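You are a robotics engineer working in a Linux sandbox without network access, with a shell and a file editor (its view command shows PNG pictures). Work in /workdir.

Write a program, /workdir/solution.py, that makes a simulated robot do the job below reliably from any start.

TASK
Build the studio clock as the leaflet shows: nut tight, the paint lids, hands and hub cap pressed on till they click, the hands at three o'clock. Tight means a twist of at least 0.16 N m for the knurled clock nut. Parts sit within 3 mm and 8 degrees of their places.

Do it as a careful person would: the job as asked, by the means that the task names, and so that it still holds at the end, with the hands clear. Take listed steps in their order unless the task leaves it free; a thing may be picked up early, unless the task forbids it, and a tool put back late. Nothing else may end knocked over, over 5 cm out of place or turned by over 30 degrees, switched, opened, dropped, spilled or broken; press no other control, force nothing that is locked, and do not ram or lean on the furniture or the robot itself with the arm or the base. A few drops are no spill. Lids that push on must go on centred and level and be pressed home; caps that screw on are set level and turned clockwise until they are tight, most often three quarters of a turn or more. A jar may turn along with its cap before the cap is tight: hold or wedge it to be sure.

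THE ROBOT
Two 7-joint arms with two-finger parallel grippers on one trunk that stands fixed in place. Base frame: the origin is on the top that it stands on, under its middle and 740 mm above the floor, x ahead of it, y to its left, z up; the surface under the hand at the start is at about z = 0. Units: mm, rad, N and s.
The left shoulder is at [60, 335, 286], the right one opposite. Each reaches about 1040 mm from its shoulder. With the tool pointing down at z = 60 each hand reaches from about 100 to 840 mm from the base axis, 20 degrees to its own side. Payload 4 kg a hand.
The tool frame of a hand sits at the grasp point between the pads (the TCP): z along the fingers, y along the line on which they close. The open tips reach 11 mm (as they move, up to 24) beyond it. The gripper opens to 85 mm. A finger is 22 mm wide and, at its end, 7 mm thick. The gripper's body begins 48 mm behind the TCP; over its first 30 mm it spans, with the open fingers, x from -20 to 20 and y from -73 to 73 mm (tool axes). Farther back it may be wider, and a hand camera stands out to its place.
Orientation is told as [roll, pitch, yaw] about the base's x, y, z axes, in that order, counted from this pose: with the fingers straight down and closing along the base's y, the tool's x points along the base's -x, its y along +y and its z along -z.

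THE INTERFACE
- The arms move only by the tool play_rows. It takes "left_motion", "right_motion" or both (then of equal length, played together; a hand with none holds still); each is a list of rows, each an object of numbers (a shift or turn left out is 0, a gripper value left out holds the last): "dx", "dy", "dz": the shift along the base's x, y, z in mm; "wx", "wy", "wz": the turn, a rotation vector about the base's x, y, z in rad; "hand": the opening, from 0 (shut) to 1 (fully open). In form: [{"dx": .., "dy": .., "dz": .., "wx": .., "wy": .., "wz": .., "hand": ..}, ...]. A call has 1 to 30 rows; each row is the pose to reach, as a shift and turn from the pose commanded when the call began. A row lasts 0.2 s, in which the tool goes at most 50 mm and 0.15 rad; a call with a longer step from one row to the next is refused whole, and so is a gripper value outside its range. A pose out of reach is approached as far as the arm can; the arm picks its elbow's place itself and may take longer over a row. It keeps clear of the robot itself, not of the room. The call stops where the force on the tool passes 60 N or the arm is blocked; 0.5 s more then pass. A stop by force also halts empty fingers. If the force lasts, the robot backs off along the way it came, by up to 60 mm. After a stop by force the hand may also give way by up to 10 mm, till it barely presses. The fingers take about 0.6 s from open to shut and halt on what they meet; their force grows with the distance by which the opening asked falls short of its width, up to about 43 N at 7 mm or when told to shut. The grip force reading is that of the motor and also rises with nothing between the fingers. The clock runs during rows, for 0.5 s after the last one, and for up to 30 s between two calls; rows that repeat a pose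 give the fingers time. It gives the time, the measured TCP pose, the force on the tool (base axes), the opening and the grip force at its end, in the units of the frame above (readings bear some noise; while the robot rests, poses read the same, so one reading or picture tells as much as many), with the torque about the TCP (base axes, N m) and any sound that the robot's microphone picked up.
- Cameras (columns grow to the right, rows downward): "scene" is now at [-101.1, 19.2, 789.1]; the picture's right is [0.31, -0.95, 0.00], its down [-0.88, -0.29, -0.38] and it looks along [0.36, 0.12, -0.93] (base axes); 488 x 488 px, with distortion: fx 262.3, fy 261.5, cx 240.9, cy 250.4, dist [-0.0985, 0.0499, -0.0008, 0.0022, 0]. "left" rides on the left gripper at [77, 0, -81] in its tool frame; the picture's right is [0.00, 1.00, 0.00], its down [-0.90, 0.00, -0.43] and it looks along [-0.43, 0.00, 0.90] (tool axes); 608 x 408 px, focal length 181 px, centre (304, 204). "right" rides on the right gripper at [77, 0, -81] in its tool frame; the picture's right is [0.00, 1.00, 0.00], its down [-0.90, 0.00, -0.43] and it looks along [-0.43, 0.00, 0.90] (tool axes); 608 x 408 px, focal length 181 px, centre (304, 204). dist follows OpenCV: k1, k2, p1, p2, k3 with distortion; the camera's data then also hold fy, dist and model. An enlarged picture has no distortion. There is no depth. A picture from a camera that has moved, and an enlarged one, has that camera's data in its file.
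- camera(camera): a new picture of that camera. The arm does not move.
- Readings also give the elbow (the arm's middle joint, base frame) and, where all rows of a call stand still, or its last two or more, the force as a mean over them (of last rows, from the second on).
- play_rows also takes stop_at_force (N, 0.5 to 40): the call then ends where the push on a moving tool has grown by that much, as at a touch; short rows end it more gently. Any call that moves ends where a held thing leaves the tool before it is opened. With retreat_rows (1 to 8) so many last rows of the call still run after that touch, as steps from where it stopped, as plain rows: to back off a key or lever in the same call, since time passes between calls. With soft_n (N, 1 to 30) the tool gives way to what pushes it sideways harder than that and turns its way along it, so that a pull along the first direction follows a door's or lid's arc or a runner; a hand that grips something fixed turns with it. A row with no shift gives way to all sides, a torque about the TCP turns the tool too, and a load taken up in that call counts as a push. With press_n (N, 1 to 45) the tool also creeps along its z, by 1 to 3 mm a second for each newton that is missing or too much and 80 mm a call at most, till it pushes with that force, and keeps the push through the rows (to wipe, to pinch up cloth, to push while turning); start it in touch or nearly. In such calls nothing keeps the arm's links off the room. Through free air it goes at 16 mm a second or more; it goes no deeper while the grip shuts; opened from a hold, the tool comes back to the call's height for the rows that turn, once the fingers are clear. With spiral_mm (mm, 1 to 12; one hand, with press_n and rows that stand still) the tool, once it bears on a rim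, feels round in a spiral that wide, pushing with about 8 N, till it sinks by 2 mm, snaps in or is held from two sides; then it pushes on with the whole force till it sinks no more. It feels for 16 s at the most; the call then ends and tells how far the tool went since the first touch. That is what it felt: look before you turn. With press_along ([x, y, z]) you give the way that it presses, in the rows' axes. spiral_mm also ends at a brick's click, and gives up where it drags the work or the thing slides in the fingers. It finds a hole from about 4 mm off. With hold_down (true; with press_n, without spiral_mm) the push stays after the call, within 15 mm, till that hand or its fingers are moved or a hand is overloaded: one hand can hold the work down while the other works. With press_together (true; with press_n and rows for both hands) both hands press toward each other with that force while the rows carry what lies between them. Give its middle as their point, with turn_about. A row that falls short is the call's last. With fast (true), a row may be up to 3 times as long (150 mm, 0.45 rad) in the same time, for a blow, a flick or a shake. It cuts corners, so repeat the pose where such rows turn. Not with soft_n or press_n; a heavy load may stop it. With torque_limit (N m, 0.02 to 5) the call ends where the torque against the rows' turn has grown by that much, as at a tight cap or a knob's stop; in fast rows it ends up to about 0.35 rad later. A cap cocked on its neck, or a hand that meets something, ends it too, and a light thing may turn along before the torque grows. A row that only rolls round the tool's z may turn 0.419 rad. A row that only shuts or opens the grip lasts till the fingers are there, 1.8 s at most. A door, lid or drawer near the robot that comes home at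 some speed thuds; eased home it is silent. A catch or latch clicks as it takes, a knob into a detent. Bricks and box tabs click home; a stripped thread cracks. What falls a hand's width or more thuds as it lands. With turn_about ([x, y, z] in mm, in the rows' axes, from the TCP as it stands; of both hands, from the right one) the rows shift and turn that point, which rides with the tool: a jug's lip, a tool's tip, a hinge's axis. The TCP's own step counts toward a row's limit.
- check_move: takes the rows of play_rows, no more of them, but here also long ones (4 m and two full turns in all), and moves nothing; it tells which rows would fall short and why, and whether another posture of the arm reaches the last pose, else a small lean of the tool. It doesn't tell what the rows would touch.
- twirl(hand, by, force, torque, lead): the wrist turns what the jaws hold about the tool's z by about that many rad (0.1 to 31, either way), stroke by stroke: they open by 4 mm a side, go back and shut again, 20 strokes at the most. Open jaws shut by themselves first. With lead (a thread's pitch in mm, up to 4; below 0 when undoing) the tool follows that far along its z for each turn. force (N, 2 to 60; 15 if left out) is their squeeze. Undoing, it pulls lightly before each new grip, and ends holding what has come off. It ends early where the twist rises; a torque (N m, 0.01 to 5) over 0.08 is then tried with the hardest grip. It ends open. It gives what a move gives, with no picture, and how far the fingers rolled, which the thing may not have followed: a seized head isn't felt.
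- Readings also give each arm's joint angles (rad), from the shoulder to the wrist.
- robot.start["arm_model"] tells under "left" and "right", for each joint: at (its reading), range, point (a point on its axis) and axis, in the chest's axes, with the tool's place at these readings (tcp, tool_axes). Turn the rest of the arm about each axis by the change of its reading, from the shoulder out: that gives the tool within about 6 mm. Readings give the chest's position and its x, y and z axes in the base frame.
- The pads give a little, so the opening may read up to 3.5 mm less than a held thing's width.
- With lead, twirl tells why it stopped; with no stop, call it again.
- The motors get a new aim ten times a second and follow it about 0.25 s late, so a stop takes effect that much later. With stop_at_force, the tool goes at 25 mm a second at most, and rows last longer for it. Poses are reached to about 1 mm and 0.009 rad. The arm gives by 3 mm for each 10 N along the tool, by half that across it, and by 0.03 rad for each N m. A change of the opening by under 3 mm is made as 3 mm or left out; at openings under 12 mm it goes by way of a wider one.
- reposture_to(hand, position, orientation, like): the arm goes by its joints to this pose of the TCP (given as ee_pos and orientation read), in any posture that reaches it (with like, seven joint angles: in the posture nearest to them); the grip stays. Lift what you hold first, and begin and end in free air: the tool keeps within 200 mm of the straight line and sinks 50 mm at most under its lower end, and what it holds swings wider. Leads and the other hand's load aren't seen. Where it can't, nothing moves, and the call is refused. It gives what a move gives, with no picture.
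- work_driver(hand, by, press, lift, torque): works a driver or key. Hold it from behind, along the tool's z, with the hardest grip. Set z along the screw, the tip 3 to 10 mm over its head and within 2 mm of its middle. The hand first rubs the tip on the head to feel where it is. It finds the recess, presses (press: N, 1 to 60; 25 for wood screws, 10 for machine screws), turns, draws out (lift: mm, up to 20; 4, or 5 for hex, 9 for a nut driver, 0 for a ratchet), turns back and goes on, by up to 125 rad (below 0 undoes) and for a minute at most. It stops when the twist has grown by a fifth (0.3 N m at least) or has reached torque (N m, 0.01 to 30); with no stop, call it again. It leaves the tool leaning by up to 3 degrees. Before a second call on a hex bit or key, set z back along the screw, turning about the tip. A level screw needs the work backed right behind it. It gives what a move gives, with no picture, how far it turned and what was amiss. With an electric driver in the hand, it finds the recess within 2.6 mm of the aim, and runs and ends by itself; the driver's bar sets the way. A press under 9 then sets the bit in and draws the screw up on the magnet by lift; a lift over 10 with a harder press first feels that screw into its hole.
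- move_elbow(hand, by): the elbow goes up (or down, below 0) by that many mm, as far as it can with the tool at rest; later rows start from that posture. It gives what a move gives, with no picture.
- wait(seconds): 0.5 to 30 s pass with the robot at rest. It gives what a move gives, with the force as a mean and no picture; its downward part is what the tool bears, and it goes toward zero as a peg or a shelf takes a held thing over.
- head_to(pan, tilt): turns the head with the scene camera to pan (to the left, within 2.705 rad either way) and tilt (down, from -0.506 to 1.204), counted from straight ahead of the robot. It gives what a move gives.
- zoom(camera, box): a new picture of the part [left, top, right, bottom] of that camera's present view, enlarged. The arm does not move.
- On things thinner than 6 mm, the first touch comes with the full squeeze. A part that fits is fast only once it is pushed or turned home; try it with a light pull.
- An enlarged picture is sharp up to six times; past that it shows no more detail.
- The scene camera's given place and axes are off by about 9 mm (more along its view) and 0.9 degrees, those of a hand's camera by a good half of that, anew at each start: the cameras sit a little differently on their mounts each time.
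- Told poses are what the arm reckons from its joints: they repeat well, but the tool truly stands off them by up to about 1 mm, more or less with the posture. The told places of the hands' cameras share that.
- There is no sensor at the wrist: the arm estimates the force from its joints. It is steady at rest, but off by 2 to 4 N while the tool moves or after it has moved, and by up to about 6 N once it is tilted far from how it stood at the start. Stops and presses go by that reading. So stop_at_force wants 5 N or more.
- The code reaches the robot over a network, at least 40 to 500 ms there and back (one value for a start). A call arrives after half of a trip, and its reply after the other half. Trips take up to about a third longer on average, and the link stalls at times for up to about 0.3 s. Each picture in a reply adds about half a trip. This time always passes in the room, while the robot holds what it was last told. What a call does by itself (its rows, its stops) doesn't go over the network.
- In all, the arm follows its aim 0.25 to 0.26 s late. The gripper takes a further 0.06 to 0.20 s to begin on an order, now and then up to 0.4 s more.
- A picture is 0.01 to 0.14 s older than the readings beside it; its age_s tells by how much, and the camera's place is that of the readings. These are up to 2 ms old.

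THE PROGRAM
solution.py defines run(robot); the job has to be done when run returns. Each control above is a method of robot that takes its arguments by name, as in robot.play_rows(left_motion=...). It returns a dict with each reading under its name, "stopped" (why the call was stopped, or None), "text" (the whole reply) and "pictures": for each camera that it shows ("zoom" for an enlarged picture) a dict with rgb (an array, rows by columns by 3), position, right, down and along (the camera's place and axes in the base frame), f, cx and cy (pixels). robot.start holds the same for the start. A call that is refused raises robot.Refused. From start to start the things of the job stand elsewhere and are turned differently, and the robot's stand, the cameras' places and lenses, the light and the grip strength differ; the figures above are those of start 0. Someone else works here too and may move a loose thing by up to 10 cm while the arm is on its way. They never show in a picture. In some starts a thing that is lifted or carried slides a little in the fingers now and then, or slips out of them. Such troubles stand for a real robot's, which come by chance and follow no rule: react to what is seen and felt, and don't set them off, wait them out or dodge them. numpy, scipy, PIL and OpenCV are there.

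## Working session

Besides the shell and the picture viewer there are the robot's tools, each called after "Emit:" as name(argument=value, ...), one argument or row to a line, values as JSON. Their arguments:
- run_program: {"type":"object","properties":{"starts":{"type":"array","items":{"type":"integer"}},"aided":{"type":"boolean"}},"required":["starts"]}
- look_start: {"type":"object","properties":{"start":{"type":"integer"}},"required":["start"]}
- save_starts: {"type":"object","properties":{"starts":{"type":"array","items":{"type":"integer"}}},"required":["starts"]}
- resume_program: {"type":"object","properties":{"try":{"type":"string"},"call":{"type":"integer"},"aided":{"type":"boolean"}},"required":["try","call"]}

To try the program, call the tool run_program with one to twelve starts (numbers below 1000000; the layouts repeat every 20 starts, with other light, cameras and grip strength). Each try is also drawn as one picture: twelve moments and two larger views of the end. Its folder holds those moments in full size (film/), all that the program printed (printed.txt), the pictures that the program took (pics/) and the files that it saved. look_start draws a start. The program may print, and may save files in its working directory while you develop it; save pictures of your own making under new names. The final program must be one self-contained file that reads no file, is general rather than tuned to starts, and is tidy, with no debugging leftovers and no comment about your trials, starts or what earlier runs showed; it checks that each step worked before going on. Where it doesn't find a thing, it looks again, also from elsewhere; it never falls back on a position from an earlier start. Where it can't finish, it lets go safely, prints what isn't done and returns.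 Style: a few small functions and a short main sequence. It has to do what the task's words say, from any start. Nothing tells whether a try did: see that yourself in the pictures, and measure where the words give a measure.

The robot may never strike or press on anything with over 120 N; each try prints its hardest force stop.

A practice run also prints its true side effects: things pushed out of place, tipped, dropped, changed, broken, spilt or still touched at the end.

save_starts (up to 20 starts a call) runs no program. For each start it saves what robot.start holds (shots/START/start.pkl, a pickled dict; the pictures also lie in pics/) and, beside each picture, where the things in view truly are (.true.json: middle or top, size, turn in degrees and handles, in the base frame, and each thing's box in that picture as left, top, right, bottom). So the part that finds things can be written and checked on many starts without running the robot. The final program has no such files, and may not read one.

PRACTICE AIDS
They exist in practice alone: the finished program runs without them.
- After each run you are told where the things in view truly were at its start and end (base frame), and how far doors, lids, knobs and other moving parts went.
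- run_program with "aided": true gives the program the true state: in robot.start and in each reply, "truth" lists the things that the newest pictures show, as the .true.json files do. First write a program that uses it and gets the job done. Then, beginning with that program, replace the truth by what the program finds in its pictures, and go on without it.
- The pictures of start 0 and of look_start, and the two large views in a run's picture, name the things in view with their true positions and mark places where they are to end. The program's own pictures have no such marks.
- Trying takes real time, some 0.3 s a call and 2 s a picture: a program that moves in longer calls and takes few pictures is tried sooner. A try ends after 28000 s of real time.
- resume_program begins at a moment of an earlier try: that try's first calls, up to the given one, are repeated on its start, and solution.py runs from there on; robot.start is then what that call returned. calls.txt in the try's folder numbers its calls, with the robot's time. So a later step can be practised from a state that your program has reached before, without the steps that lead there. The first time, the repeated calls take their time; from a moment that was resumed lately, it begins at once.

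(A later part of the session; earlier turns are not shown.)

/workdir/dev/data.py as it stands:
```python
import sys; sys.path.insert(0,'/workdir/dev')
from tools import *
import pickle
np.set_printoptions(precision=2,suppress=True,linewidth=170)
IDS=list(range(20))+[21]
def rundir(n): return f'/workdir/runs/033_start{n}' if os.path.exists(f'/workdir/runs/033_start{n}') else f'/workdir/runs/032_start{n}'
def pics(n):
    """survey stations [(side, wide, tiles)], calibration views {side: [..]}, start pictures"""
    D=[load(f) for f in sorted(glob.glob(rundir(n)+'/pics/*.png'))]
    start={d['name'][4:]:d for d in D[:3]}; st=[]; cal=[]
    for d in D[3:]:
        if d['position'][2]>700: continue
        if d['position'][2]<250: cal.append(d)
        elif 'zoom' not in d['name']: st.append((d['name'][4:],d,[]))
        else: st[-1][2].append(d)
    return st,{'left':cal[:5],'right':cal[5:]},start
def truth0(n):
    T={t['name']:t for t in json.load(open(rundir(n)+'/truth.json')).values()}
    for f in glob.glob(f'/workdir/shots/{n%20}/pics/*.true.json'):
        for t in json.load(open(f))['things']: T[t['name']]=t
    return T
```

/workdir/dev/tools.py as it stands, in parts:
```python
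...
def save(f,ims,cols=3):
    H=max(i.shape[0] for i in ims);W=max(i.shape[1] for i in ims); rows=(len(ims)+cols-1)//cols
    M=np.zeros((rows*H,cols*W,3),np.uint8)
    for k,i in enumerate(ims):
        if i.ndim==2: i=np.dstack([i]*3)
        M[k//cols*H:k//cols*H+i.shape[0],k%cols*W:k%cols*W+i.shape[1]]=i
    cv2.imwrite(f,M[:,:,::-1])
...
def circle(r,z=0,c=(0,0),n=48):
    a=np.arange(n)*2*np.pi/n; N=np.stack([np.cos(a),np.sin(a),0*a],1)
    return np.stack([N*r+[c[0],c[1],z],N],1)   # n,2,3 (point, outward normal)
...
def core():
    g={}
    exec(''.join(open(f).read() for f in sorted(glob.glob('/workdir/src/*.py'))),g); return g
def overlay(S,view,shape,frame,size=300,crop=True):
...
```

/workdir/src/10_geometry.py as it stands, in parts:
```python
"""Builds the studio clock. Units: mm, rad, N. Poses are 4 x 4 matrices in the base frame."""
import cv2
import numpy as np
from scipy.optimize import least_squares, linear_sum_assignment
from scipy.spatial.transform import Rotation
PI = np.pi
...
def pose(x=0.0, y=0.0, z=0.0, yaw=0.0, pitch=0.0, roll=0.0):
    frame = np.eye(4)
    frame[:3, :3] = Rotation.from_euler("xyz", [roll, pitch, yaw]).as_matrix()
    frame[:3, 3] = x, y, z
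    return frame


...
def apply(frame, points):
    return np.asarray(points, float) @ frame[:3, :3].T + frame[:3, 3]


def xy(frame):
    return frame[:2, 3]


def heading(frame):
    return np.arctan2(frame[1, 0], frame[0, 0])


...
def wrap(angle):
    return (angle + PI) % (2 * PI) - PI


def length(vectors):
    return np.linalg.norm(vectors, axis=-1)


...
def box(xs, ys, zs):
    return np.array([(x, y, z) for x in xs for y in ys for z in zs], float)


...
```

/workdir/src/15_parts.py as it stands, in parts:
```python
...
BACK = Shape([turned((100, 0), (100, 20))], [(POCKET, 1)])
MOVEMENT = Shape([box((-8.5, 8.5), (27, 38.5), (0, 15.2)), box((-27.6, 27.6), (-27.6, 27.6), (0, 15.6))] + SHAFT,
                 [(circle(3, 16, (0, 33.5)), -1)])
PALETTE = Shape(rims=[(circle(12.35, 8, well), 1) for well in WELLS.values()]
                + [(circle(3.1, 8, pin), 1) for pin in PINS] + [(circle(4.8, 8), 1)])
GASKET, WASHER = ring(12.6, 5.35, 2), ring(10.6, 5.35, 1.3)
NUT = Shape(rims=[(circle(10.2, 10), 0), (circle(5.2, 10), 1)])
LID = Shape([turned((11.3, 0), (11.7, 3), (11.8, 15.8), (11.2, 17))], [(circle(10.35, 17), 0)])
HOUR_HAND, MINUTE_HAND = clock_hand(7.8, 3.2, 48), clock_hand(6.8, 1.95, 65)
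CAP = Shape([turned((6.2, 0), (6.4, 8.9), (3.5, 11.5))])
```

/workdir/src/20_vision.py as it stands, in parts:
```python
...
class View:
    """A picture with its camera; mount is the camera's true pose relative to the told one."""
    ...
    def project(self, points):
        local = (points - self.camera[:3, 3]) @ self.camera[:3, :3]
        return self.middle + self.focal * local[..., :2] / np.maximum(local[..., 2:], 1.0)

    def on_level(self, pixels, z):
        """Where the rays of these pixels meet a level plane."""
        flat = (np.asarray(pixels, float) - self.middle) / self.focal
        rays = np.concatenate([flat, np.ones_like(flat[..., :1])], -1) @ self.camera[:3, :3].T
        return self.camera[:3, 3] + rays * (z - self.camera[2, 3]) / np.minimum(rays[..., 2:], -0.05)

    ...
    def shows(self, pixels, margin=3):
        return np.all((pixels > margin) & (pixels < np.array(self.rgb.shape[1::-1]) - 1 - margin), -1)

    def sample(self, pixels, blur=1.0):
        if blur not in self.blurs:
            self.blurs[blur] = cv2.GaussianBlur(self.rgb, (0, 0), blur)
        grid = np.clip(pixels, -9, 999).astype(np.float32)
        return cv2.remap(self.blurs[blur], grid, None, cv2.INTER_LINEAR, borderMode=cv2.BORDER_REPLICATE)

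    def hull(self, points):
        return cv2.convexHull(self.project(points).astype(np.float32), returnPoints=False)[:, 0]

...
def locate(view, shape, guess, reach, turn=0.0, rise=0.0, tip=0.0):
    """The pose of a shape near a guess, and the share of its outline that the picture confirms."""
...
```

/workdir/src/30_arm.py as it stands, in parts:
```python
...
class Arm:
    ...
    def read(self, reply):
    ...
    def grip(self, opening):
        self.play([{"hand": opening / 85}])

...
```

View /workdir/tmp/a.png

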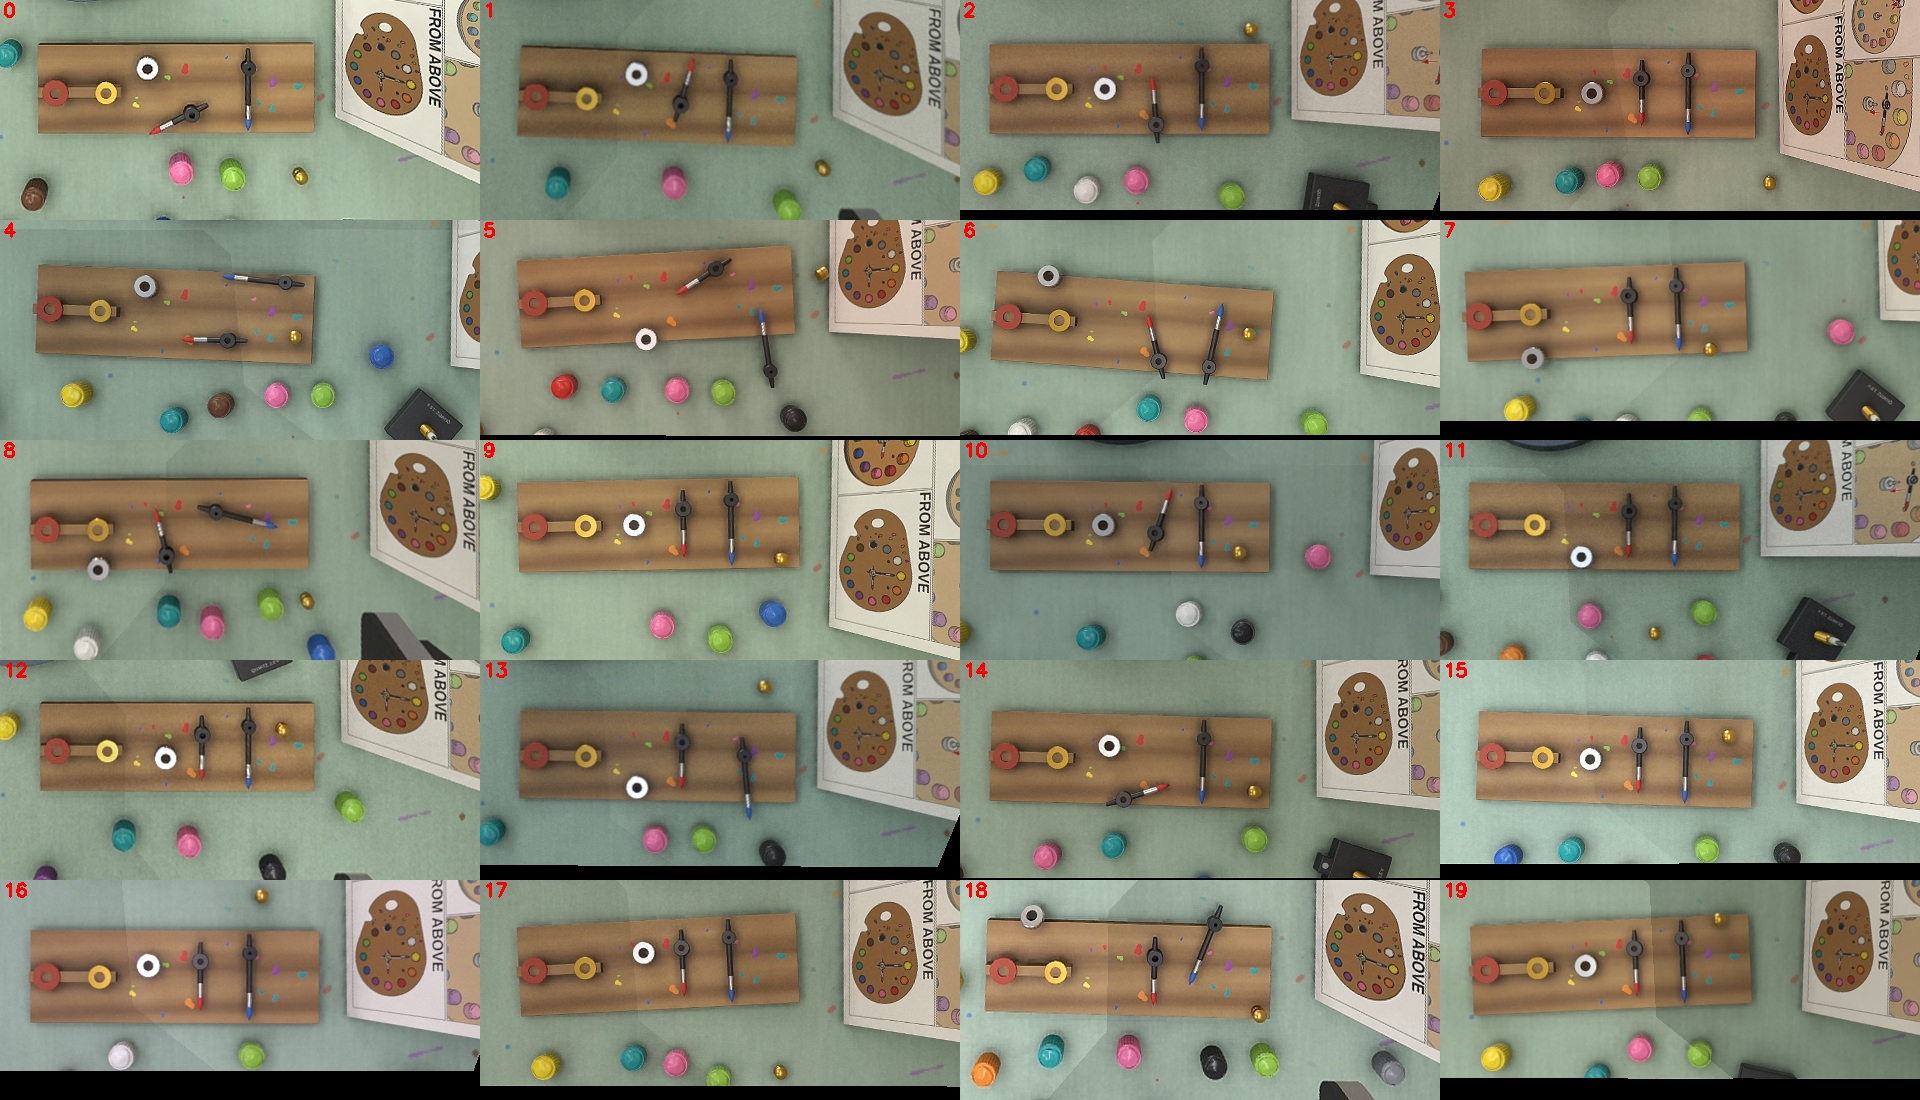

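```bash
cd /workdir && cat > tmp/v2.py <<'E'
import sys; sys.path.insert(0,'dev')
from data import *
C=core(); ims=[]
for n,(dx,dy) in ((5,(290,32)),(5,(232,-45)),(18,(26,52)),(7,(232,-30)),(18,(258,-40)),(2,(243,62))):
    st,cal,_=pics(n); T=truth0(n); g=T['rubber gasket']['centre']; p=np.array([g[0]+dx,g[1]+dy,6.])
    for side,w,tiles in st[1:]:
        best=max(tiles,key=lambda d:min(*(C['View'](d).project(p)),*([608,408]-C['View'](d).project(p))))
        u=C['View'](best).project(p); h=60 if (n,dx)==(5,232) else 30
        ims.append(cv2.resize(cv2.getRectSubPix(best['rgb'],(2*h,2*h),tuple(map(float,u))),(240,240),interpolation=cv2.INTER_CUBIC))
save('tmp/a.png',ims,6)
# leaflet corners from two scene zooms are not needed: use hand views of start 0
st,cal,_=pics(0); print([ (s,w['position']) for s,w,t in st])
cv2.imwrite('tmp/b.png',np.hstack([w['rgb'][:,:,::-1] for s,w,t in st]))
E
python3 tmp/v2.py
```

```text
[('left', array([422.2, 400.2, 405.1])), ('right', array([330. , 158.2, 404.9])), ('right', array([ 442.6, -178.7,  405.7]))]
```

View /workdir/tmp/a.png

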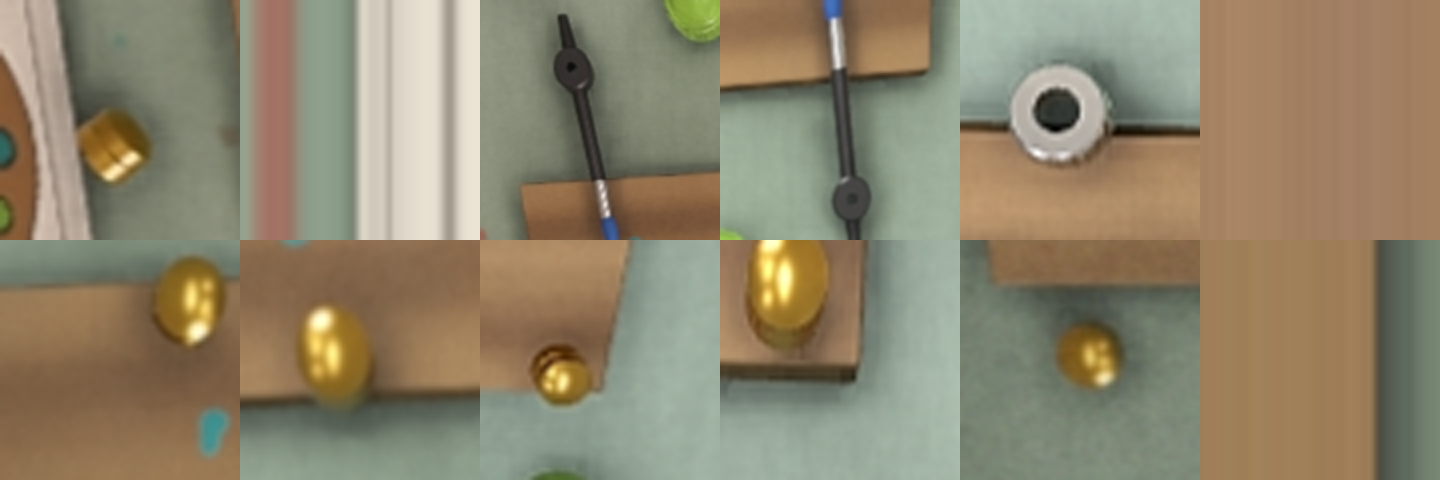

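View /workdir/tmp/b.png

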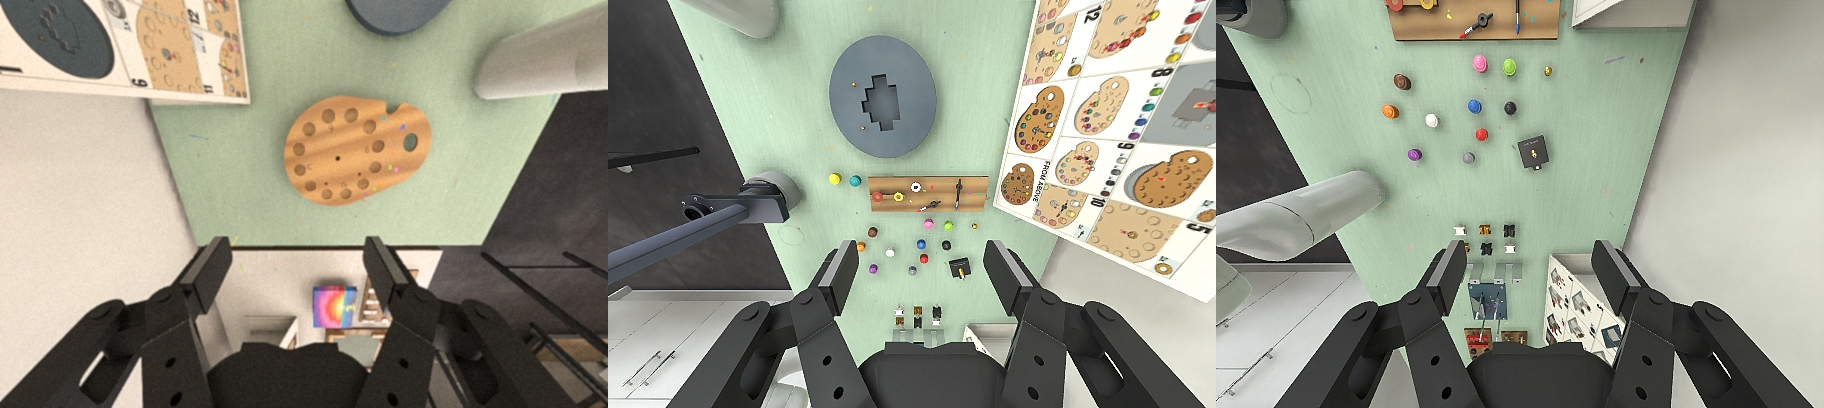

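```bash
cd /workdir
cat > tmp/v3.py <<'E'
import sys; sys.path.insert(0,'dev')
from data import *
C=core(); View=C['View']; circle=C['circle']
v=[View(w) for s,w,t in pics(0)[0]]
print('leaflet corners',v[1].on_level([[994-608,207]],0),v[0].on_level([[250,103]],0))
# side edge at y of corner: intersect ray of top corner with plane y
c=v[1].on_level([[994-608,207]],0)[0]; o=v[1].camera[:3,3]; p=v[1].on_level([[1210-608,300]],0)[0]; print('top',o+(p-o)*(c[1]-o[1])/(p[1]-o[1]))
R={}; tab=[]
for n in IDS:
    T=truth0(n)
    for side,w,tiles in pics(n)[0]:
        row=[]
        for d in tiles:
            V=View(d); im=V.rgb[::4,::4].reshape(-1,3)+10; L=np.log(im); a=L[:,0]-L[:,1]; b=L[:,2]-L[:,1]
            m=(a<-.02)&(b<-.0)&(a>-.5)&(b>-.3)&(im[:,1]>80)
            t=np.median(im[m],0)-10; row.append([*np.log(t[[0,2]]/t[1]),t[1]/100,m.mean()])
            for nm,q in T.items():
                c=np.array(q['centre'],float); z=q['foot_top_z'][1]
                rr={'clock back':(75,20),'clock movement':(18,16),'wooden palette':(20,38),'rubber gasket':(9,18),'brass washer':(8,17),'knurled clock nut':(8,18)}.get(nm,(4,19))
                P=np.array([c[0],c[1],0.])
                if not V.shows(V.project(P+circle(rr[0]+15,rr[1]))).all(): continue
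                if 'lid' in nm or rr[0]<10:
                    sh={'rubber gasket':'GASKET','brass washer':'WASHER','knurled clock nut':'NUT'}.get(nm,'LID')
                    F,s=C['locate'](V,C[sh],C['pose'](c[0],c[1],q['foot_top_z'][0]),12)
                    if s<.45: continue
                    P[:2]=F[:2,3]
                col=np.median(V.sample(V.project(P+circle(*rr))[None])[0],0)
                R.setdefault(nm,[]).append(col/t*[150,175,150])
        tab.append((n,side,np.array(row)))
A=np.vstack([r for _,_,r in tab]); print('table a,b,g',np.percentile(A,[0,5,50,95,100],0)); print('within-station sd',np.mean([r.std(0) for _,_,r in tab],0))
for k,c in R.items():
    c=np.array(c); L=np.log(c+20); f=np.c_[L[:,0]-L[:,1],L[:,2]-L[:,1],L.mean(1)]
    print(f'{k[:14]:14s}',len(c),np.median(c,0).round(),np.percentile(f,3,0)-np.median(f,0),np.percentile(f,97,0)-np.median(f,0),np.median(f,0))
E
time python3 tmp/v3.py
```

```text
leaflet corners [[533.32 -44.2    0.  ]] [[527.51 373.13   0.  ]]
top [693.7  -44.2  255.13]
table a,b,g [[-0.19 -0.21  1.21  0.05]
 [-0.16 -0.17  1.33  0.39]
 [-0.11 -0.13  1.58  0.63]
 [-0.04 -0.07  1.87  0.86]
 [-0.02 -0.03  2.5   0.95]]
within-station sd [0.   0.01 0.08 0.07]
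wooden palette 40 [177. 142.  92.] [-0.02 -0.04 -0.09] [0.03 0.03 0.12] [ 0.19 -0.36  5.03]
rubber gasket  28 [168.  81.  64.] [-0.09 -0.02 -0.05] [0.02 0.02 0.08] [ 0.62 -0.18  4.76]
brass washer   38 [224. 187.  73.] [-0.12 -0.05 -0.17] [0.04 0.2  0.27] [ 0.17 -0.8   5.11]
knurled clock  41 [249. 263. 252.] [-0.02 -0.08 -0.52] [0.04 0.04 0.18] [-0.03 -0.04  5.62]
yellow paint l 28 [234. 220.  62.] [-0.03 -0.11 -0.07] [0.01 0.1  0.03] [ 0.06 -1.08  5.15]
orange paint l 42 [219. 138.  59.] [-0.04 -0.06 -0.08] [0.03 0.1  0.06] [ 0.42 -0.7   4.97]
red paint lid  72 [196.  62.  54.] [-0.1  -0.01 -0.06] [0.04 0.03 0.07] [ 0.97 -0.1   4.7 ]
pink paint lid 52 [232. 124. 161.] [-0.07 -0.03 -0.06] [0.03 0.02 0.09] [0.57 0.24 5.23]
purple paint l 68 [143.  85. 155.] [-0.04 -0.05 -0.05] [0.03 0.04 0.05] [0.44 0.51 4.97]
blue paint lid 50 [ 60. 108. 175.] [-0.04 -0.02 -0.06] [0.07 0.02 0.06] [-0.47  0.43  4.84]
teal paint lid 53 [ 52. 159. 152.] [-0.08 -0.01 -0.05] [0.1  0.01 0.07] [-0.91 -0.04  4.87]
green paint li 34 [147. 200.  74.] [-0.01 -0.03 -0.06] [0.03 0.18 0.05] [-0.28 -0.85  5.02]
brown paint li 47 [113.  80.  58.] [-0.04 -0.03 -0.07] [0.03 0.05 0.07] [ 0.27 -0.26  4.61]
black paint li 43 [51. 52. 50.] [-0.02 -0.02 -0.08] [0.02 0.02 0.1 ] [-0.02 -0.03  4.26]
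clock back     32 [ 93. 109. 113.] [-0.01 -0.01 -0.04] [0.02 0.01 0.05] [-0.12  0.03  4.83]
clock movement 27 [59. 61. 58.] [-0.01 -0.01 -0.1 ] [0.01 0.01 0.23] [-0.02 -0.03  4.37]
grey paint lid 14 [132. 138. 135.] [-0.01 -0.01 -0.1 ] [0.01 0.01 0.05] [-0.04 -0.02  5.04]
white paint li 3 [232. 239. 223.] [-0.   -0.01 -0.03] [0.01 0.   0.  ] [-0.03 -0.06  5.53]
real	0m16.662s
user	0m16.517s
sys	0m0.139s
```

```bash
cd /workdir
cat > src/17_colours.py <<'E'
# ---------------------------------------------------------------- colours

# As they show once a picture is balanced so that the table has its colour.
TABLE = (150, 175, 150)
COLOURS = [("table", TABLE), ("table", (95, 113, 96)), ("wood", (177, 142, 92)), ("wood", (140, 108, 70)),
           ("slate", (93, 109, 113)), ("rubber", (168, 81, 64)), ("brass", (224, 187, 73)), ("brass", (150, 115, 35)),
           ("yellow", (234, 220, 62)), ("orange", (219, 138, 59)), ("red", (196, 62, 54)), ("pink", (232, 124, 161)),
           ("purple", (143, 85, 155)), ("blue", (60, 108, 175)), ("teal", (52, 159, 152)), ("green", (147, 200, 74)),
           ("brown", (113, 80, 58)), ("black", (55, 56, 54)), ("grey", (132, 138, 135)), ("white", (232, 239, 223))]
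GROUND = "table wood"


def hue_and_tone(rgb):
    red, green, blue = np.moveaxis(np.log(np.asarray(rgb, np.float32) + 20), -1, 0)
    return np.stack([red - green, blue - green, 0.1 * (red + green + blue)], -1)


def colour_labels(rgb):
    """For each pixel, the number of the nearest of the known colours."""
    rgb = cv2.GaussianBlur(rgb, (0, 0), 0.8)
    red, blue, tone = np.moveaxis(hue_and_tone(rgb), -1, 0)
    greenish = (abs(red + blue + 0.26) < 0.13) & (abs(red - blue) < 0.22) & (tone > 1.35)
    table = np.median(rgb[greenish], 0) if greenish.mean() > 0.02 else TABLE
    known = hue_and_tone([colour for _, colour in COLOURS])
    return np.argmax(hue_and_tone(rgb * np.divide(TABLE, table)) @ known.T - np.sum(known ** 2, 1) / 2, -1)


def dots(z, *spots):
    return np.array([(x, y, z) for x, y in spots], float)


def rings(z, *radii):
    return np.vstack([circle(radius, z, count=12) for radius in radii])


# Marks tell a thing by the colours at points of it; the first point is the one to search for.
def lid_marks(colour):
    return [(colour, rings(17, 0, 4, 7.5)), (GROUND, rings(8, 22))]


def hand_marks(tip, reach):
    return [(tip, box((reach - 7, reach - 9, reach - 5), [0], [4])), ("black", box(range(-10, reach - 26, 4), [0], [5])),
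            ("black grey", rings(7, 4.5)), (GROUND, box((-16, 15, 25, 35), (-7.5, 7.5), [2]))]


BACK_MARKS = [("slate", dots(20, (0, -70))), ("slate", rings(20, 70, 90)), (GROUND, rings(10, 120))]
MOVEMENT_MARKS = [("black", box((18, -18, -22, 22), (-20, -10, 10, 20), [16])), ("black grey slate", box((-6, 6), (30, 34), [15])),
                  (GROUND, dots(10, (-23, 37), (23, 37), (-18, 40), (18, 40))), (GROUND, rings(8, 50))]
PALETTE_MARKS = [("wood", dots(8, (-52, 0))), ("wood", rings(8, 30, 100)), ("wood", box((-115, -165), (-15, 0, 15), [8])),
                 ("table", dots(8, (-140, 12), (-195, 0), (-140, 92), (-150, -85), (122, 0), (0, 125), (0, -125)))]
GASKET_MARKS = [("rubber red", rings(2, 8, 10.5)), ("wood brown black", rings(2, 1.5)), (GROUND + " brown", rings(0, 17))]
WASHER_MARKS = [("brass yellow", rings(1, 7.5, 8.5)), ("wood brown black", rings(1, 1.5)), (GROUND + " brown", rings(0, 15))]
NUT_MARKS = [("white grey", rings(10, 7.5, 8.5)), ("black brown slate wood", rings(10, 1.5)), (GROUND, rings(5, 19))]
CAP_MARKS = [("brass yellow orange", rings(7, 0.5, 4)), (GROUND, rings(5, 12, 14))]
E
python3 - <<'E'
s=open('src/20_vision.py').read()
s=s.replace('''    def hull(self, points):''','''    @cached_property
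    def labels(self):
        return colour_labels(self.rgb)

    def coloured(self, colours):
        """Which pixels have one of these colours."""
        return np.array([name in colours.split() for name, _ in COLOURS])[self.labels]

    def has(self, colours, points):
        """Which points have one of these colours; a half where they are out of sight."""
        pixels = self.project(points)
        columns, rows = np.moveaxis(np.clip(pixels + 0.5, 0, np.array(self.labels.shape[::-1]) - 1).astype(int), -1, 0)
        return np.where(self.shows(pixels, 0), self.coloured(colours)[rows, columns], 0.5)

    def hull(self, points):''')
s+='''def spot(view, marks, ground, yaws):
    """Level poses at which a thing's marks fit the picture, each with its score, the best first."""
    colours, points = marks[0]
    size = max(length(points[:, :2]).max() for _, points in marks)
    stride = int(np.clip(size * view.focal / view.camera[2, 3] / 16, 1, 12))
    pixels = np.argwhere(view.coloured(colours)[::stride, ::stride])[:, ::-1] * stride
    anchors = view.on_level(pixels, ground + points[0, 2])
    anchors = anchors[length(anchors - view.camera[:3, 3]) < 1400]
    trials = []
    for yaw in yaws:
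        turn = pose(yaw=yaw)
        places = anchors - apply(turn, points[0])
        scores = np.ones(len(places))
        for names, marked in marks:
            scores = scores * view.has(names, places[:, None] + apply(turn, marked)).mean(1)
            places, scores = places[scores > 0.15], scores[scores > 0.15]
        trials.append(np.c_[places, np.full(len(places), yaw), scores])
    trials, found = np.vstack(trials), []
    while len(trials) and len(found) < 3:
        best = trials[trials[:, 4].argmax()]
        near = length(trials[:, :2] - best[:2]) < size
        alike = trials[near & (trials[:, 4] > 0.9 * best[4]) & (trials[:, 3] == best[3])]
        found.append((best[4], pose(*alike.mean(0)[:4])))
        trials = trials[~near]
    return found


'''
open('src/20_vision.py','w').write(s)
s=open('src/10_geometry.py').read()
s=s.replace('import cv2\n','from functools import cached_property\n\nimport cv2\n').replace(', linear_sum_assignment','')
open('src/10_geometry.py','w').write(s)
E
cat > tmp/v4.py <<'E'
import sys,time; sys.path.insert(0,'dev')
from data import *
from multiprocessing import Pool
C=core(); globals().update({k:v for k,v in C.items() if not k.startswith('__')})
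def Y(n): return np.arange(n)*2*PI/n
P={'clock back':(BACK_MARKS,0,Y(1),BACK),'clock movement':(MOVEMENT_MARKS,0,Y(24),MOVEMENT),'wooden palette':(PALETTE_MARKS,30,Y(36),PALETTE),'rubber gasket':(GASKET_MARKS,16,Y(1),GASKET),'brass washer':(WASHER_MARKS,16,Y(1),WASHER),
'knurled clock nut':(NUT_MARKS,8,Y(1),NUT),'cap':(CAP_MARKS,4,Y(1),CAP),'hour':(hand_marks('red rubber',48),8,Y(72),HOUR_HAND),'minute':(hand_marks('blue',65),8,Y(72),MINUTE_HAND)}
for c in 'pink red orange yellow green teal blue purple white grey black brown'.split(): P[c+' paint lid']=(lid_marks(c),0,Y(1),LID)
def job(n):
    T=truth0(n); out={}; t0=time.time()
    V=[View(d) for s,w,t in pics(n)[0] for d in [w]+t]
    for nm,(m,g,y,sh) in P.items():
        F=[]
        for i,v in enumerate(V):
            if (i%5==0)!=(sh.size>80) and nm!='clock movement' and sh.size>1 and nm not in('clock back',): 
                if i%5==0 or sh.size>80: continue
            F+=[(s,f,i) for s,f in spot(v,m,g,y)]
        F.sort(key=lambda f:-f[0]); G=[]
        for s,f,i in F[:5]:
            f2,sh2=locate(V[i],sh,f,3 if sh.size<80 else 8,0 if len(y)==1 else .15) if nm!='clock back' else (f,1)
            G.append((s*sh2,s,sh2,f2,i))
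        G.sort(key=lambda f:-f[0])
        if not G: out[nm]=None; continue
        b=G[0]; r=[g for g in G if length(xy(g[3])-xy(b[3]))>30]
        e=ey=np.nan
        if nm in T:
            t=T[nm]; c=apply(b[3],[-35,0,0] if 'palette' in nm else [0,5.5,0] if 'move' in nm else [0,0,0]); e=length(c[:2]-t['centre'][:2])
            if len(y)>1: ey=np.degrees(wrap(heading(b[3])-np.radians(t['yaw'])))
        out[nm]=(b[1],b[2],r[0][1] if r else 0,r[0][2] if r else 0,e,ey,b[4],b[3])
    return out,time.time()-t0
if __name__=='__main__':
    R=Pool(2).map(job,IDS); pickle.dump(R,open('tmp/v4.pkl','wb')); print('time',np.mean([t for _,t in R]))
    for nm in P:
        A=np.array([r[nm][:6] if r[nm] else [0,0,0,0,999,0] for r,_ in R]); k=np.argmin(A[:,0]*A[:,1]-A[:,2]*A[:,3])
        print(f'{nm[:12]:12s} mark min/med {A[:,0].min():.2f} {np.median(A[:,0]):.2f} share {A[:,1].min():.2f} {np.median(A[:,1]):.2f} worst n={IDS[k]}',A[k,:4],'bad',[IDS[i] for i in np.where((A[:,4]>16)|(abs(A[:,5])>8))[0]])
    ims=[]
    for n,(r,_) in zip(IDS,R):
        D=[d for s,w,t in pics(n)[0] for d in [w]+t]
        for nm in ('cap','hour','minute','white paint lid','grey paint lid'):
            ims.append(overlay(C,View(D[r[nm][6]]),P[nm][3],r[nm][7],90) if r[nm] else np.zeros((90,90,3),np.uint8))
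    save('tmp/a.png',[ims[k+5*j] for k in range(5) for j in range(21)],21)
E
time python3 tmp/v4.py
```

```text
time 15.215465102876935
clock back   mark min/med 0.84 1.00 share 1.00 1.00 worst n=3 [1.  1.  0.5 1. ] bad []
clock moveme mark min/med 0.88 1.00 share 0.50 0.86 worst n=3 [1.   0.5  0.67 0.27] bad [3]
wooden palet mark min/med 0.92 1.00 share 0.71 1.00 worst n=16 [1.   0.71 0.52 0.23] bad []
rubber gaske mark min/med 1.00 1.00 share 0.69 0.93 worst n=7 [1.   0.69 0.31 0.32] bad []
brass washer mark min/med 0.96 1.00 share 0.92 1.00 worst n=12 [0.96 0.96 0.29 0.56] bad []
knurled cloc mark min/med 1.00 1.00 share 0.76 0.96 worst n=0 [1.   0.84 1.   0.36] bad []
cap          mark min/med 0.83 1.00 share 0.12 0.28 worst n=19 [1.   0.24 0.83 0.28] bad []
hour         mark min/med 0.75 1.00 share 0.63 0.77 worst n=19 [0.88 0.67 0.6  0.34] bad []
minute       mark min/med 0.46 0.85 share 0.76 0.81 worst n=1 [0.46 0.85 0.54 0.36] bad []
pink paint l mark min/med 0.88 1.00 share 0.47 0.63 worst n=16 [1.   0.56 0.69 0.5 ] bad [13]
red paint li mark min/med 0.89 0.97 share 0.57 0.78 worst n=3 [1.   0.57 0.48 0.24] bad []
orange paint mark min/med 0.89 0.97 share 0.67 0.76 worst n=15 [1.   0.68 0.89 0.6 ] bad [13]
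yellow paint mark min/med 0.81 0.89 share 0.58 0.69 worst n=13 [0.81 0.64 0.26 0.48] bad []
green paint  mark min/med 1.00 1.00 share 0.47 0.62 worst n=19 [1.   0.47 0.47 0.28] bad [13]
teal paint l mark min/med 0.96 1.00 share 0.53 0.71 worst n=16 [1.   0.53 0.42 0.3 ] bad []
blue paint l mark min/med 0.88 1.00 share 0.57 0.71 worst n=14 [1.   0.57 0.46 0.3 ] bad []
purple paint mark min/med 1.00 1.00 share 0.55 0.76 worst n=3 [1.   0.55 0.36 0.24] bad [13]
white paint  mark min/med 1.00 1.00 share 0.42 0.55 worst n=14 [1.   0.44 1.   0.44] bad []
grey paint l mark min/med 0.97 1.00 share 0.48 0.64 worst n=9 [0.97 0.48 1.   0.44] bad [9, 12]
black paint  mark min/med 0.94 1.00 share 0.53 0.74 worst n=11 [1.   0.53 0.93 0.46] bad []
brown paint  mark min/med 0.94 1.00 share 0.68 0.76 worst n=3 [1.   0.68 0.67 0.68] bad [13]
real	3m4.888s
user	5m2.501s
sys	0m19.314s
```

View /workdir/tmp/a.png

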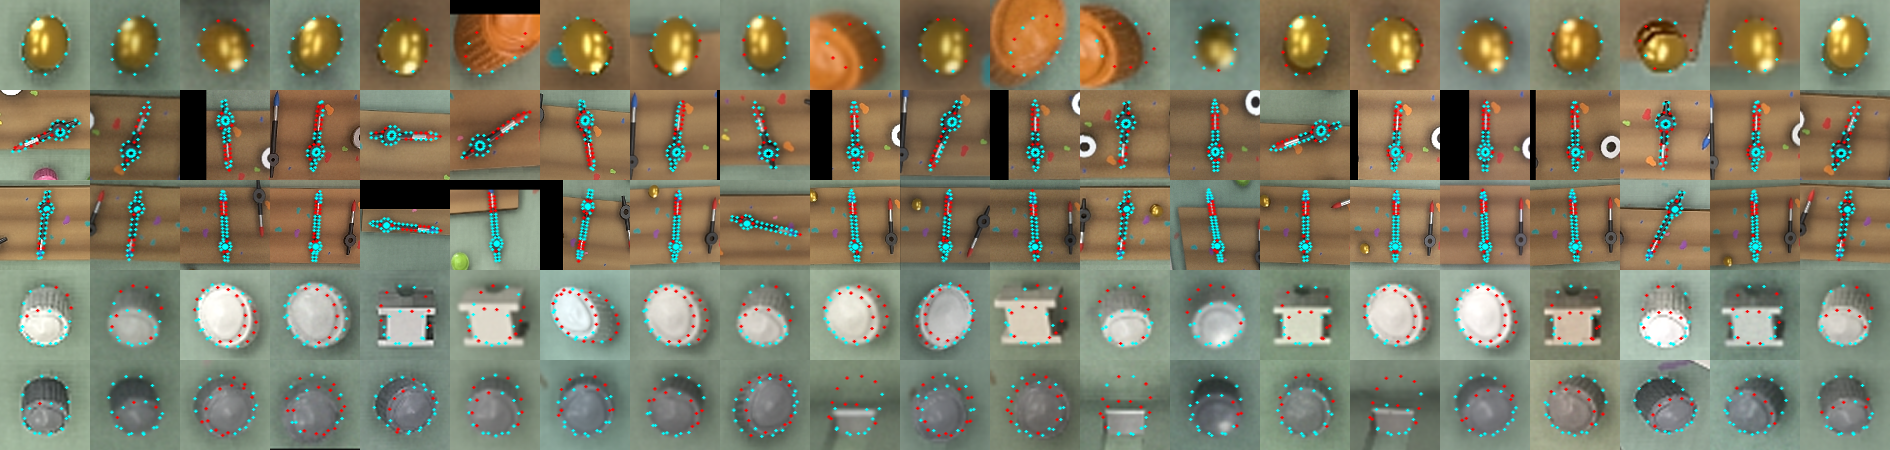

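```bash
cd /workdir && python3 - <<'E'
s=open('src/17_colours.py').read()
s=s.replace('(GROUND, rings(8, 22))]','(GROUND, rings(8.5, 17, 19)), (GROUND, rings(8.5, 23, 27))]')
s=s.replace('CAP_MARKS = [("brass yellow orange", rings(7, 0.5, 4)), (GROUND, rings(5, 12, 14))]','CAP_MARKS = [("brass", dots(7, (0, 0))), ("brass yellow white", rings(7, 2, 4.5)), (GROUND, rings(5, 10.5, 12)), (GROUND, rings(5, 15, 18))]')
open('src/17_colours.py','w').write(s)
s=open('tmp/v4.py').read()
a=s.index("        for s,f,i in F[:5]:"); b=s.index("        G.sort")
s=s[:a]+"        for s,f,i in F: G.append((s*(1-length(xy(f)-T['clock back']['centre'][:2])/4000),s,1,f,i))\n"+s[b:]
s=s.replace("'bad',[IDS[i] for i in","'bad',[(IDS[i],*A[i,4:].round().tolist()) for i in").replace(" share {A[:,1].min():.2f} {np.median(A[:,1]):.2f}","").replace("A[k,:4]","A[k,[0,2]]")
open('tmp/v4.py','w').write(s)
E
export OMP_NUM_THREADS=1 OPENBLAS_NUM_THREADS=1; time python3 tmp/v4.py
```

```text
time 14.097751208714076
clock back   mark min/med 0.84 1.00 worst n=15 [0.84 0.46] bad []
clock moveme mark min/med 0.94 1.00 worst n=13 [1.   0.78] bad [(0, 17.0, 179.0), (1, 5.0, -8.0), (2, 5.0, 9.0), (3, 24.0, -55.0), (8, 7.0, -90.0), (10, 9.0, -8.0), (11, 19.0, 2.0), (13, 15.0, -9.0), (16, 12.0, -95.0), (18, 11.0, -11.0), (21, 3.0, -8.0)]
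wooden palet mark min/med 0.92 1.00 worst n=14 [1.   0.79] bad [(4, 7.0, -8.0)]
rubber gaske mark min/med 1.00 1.00 worst n=5 [1.   0.38] bad []
brass washer mark min/med 0.96 1.00 worst n=18 [1.   0.41] bad []
knurled cloc mark min/med 1.00 1.00 worst n=0 [1. 1.] bad []
cap          mark min/med 0.54 1.00 worst n=5 [0.54 0.55] bad []
hour         mark min/med 0.75 1.00 worst n=8 [1. 1.] bad []
minute       mark min/med 0.54 0.85 worst n=21 [0.56 0.54] bad []
pink paint l mark min/med 1.00 1.00 worst n=16 [1.   0.69] bad []
red paint li mark min/med 0.79 0.97 worst n=6 [0.85 0.43] bad []
orange paint mark min/med 0.92 0.94 worst n=18 [0.93 0.89] bad []
yellow paint mark min/med 0.75 0.92 worst n=6 [0.81 0.33] bad []
green paint  mark min/med 1.00 1.00 worst n=21 [1.   0.48] bad []
teal paint l mark min/med 1.00 1.00 worst n=1 [1.   0.47] bad []
blue paint l mark min/med 0.96 1.00 worst n=1 [1.  0.5] bad []
purple paint mark min/med 0.83 1.00 worst n=13 [0.83 0.44] bad [(13, 17.0, nan)]
white paint  mark min/med 1.00 1.00 worst n=13 [1. 1.] bad []
grey paint l mark min/med 0.96 1.00 worst n=18 [0.96 0.97] bad []
black paint  mark min/med 0.94 1.00 worst n=13 [0.94 1.  ] bad [(13, 17.0, nan)]
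brown paint  mark min/med 0.74 1.00 worst n=16 [0.74 0.64] bad [(13, 19.0, nan)]
real	2m52.530s
user	4m38.797s
sys	0m19.840s
```

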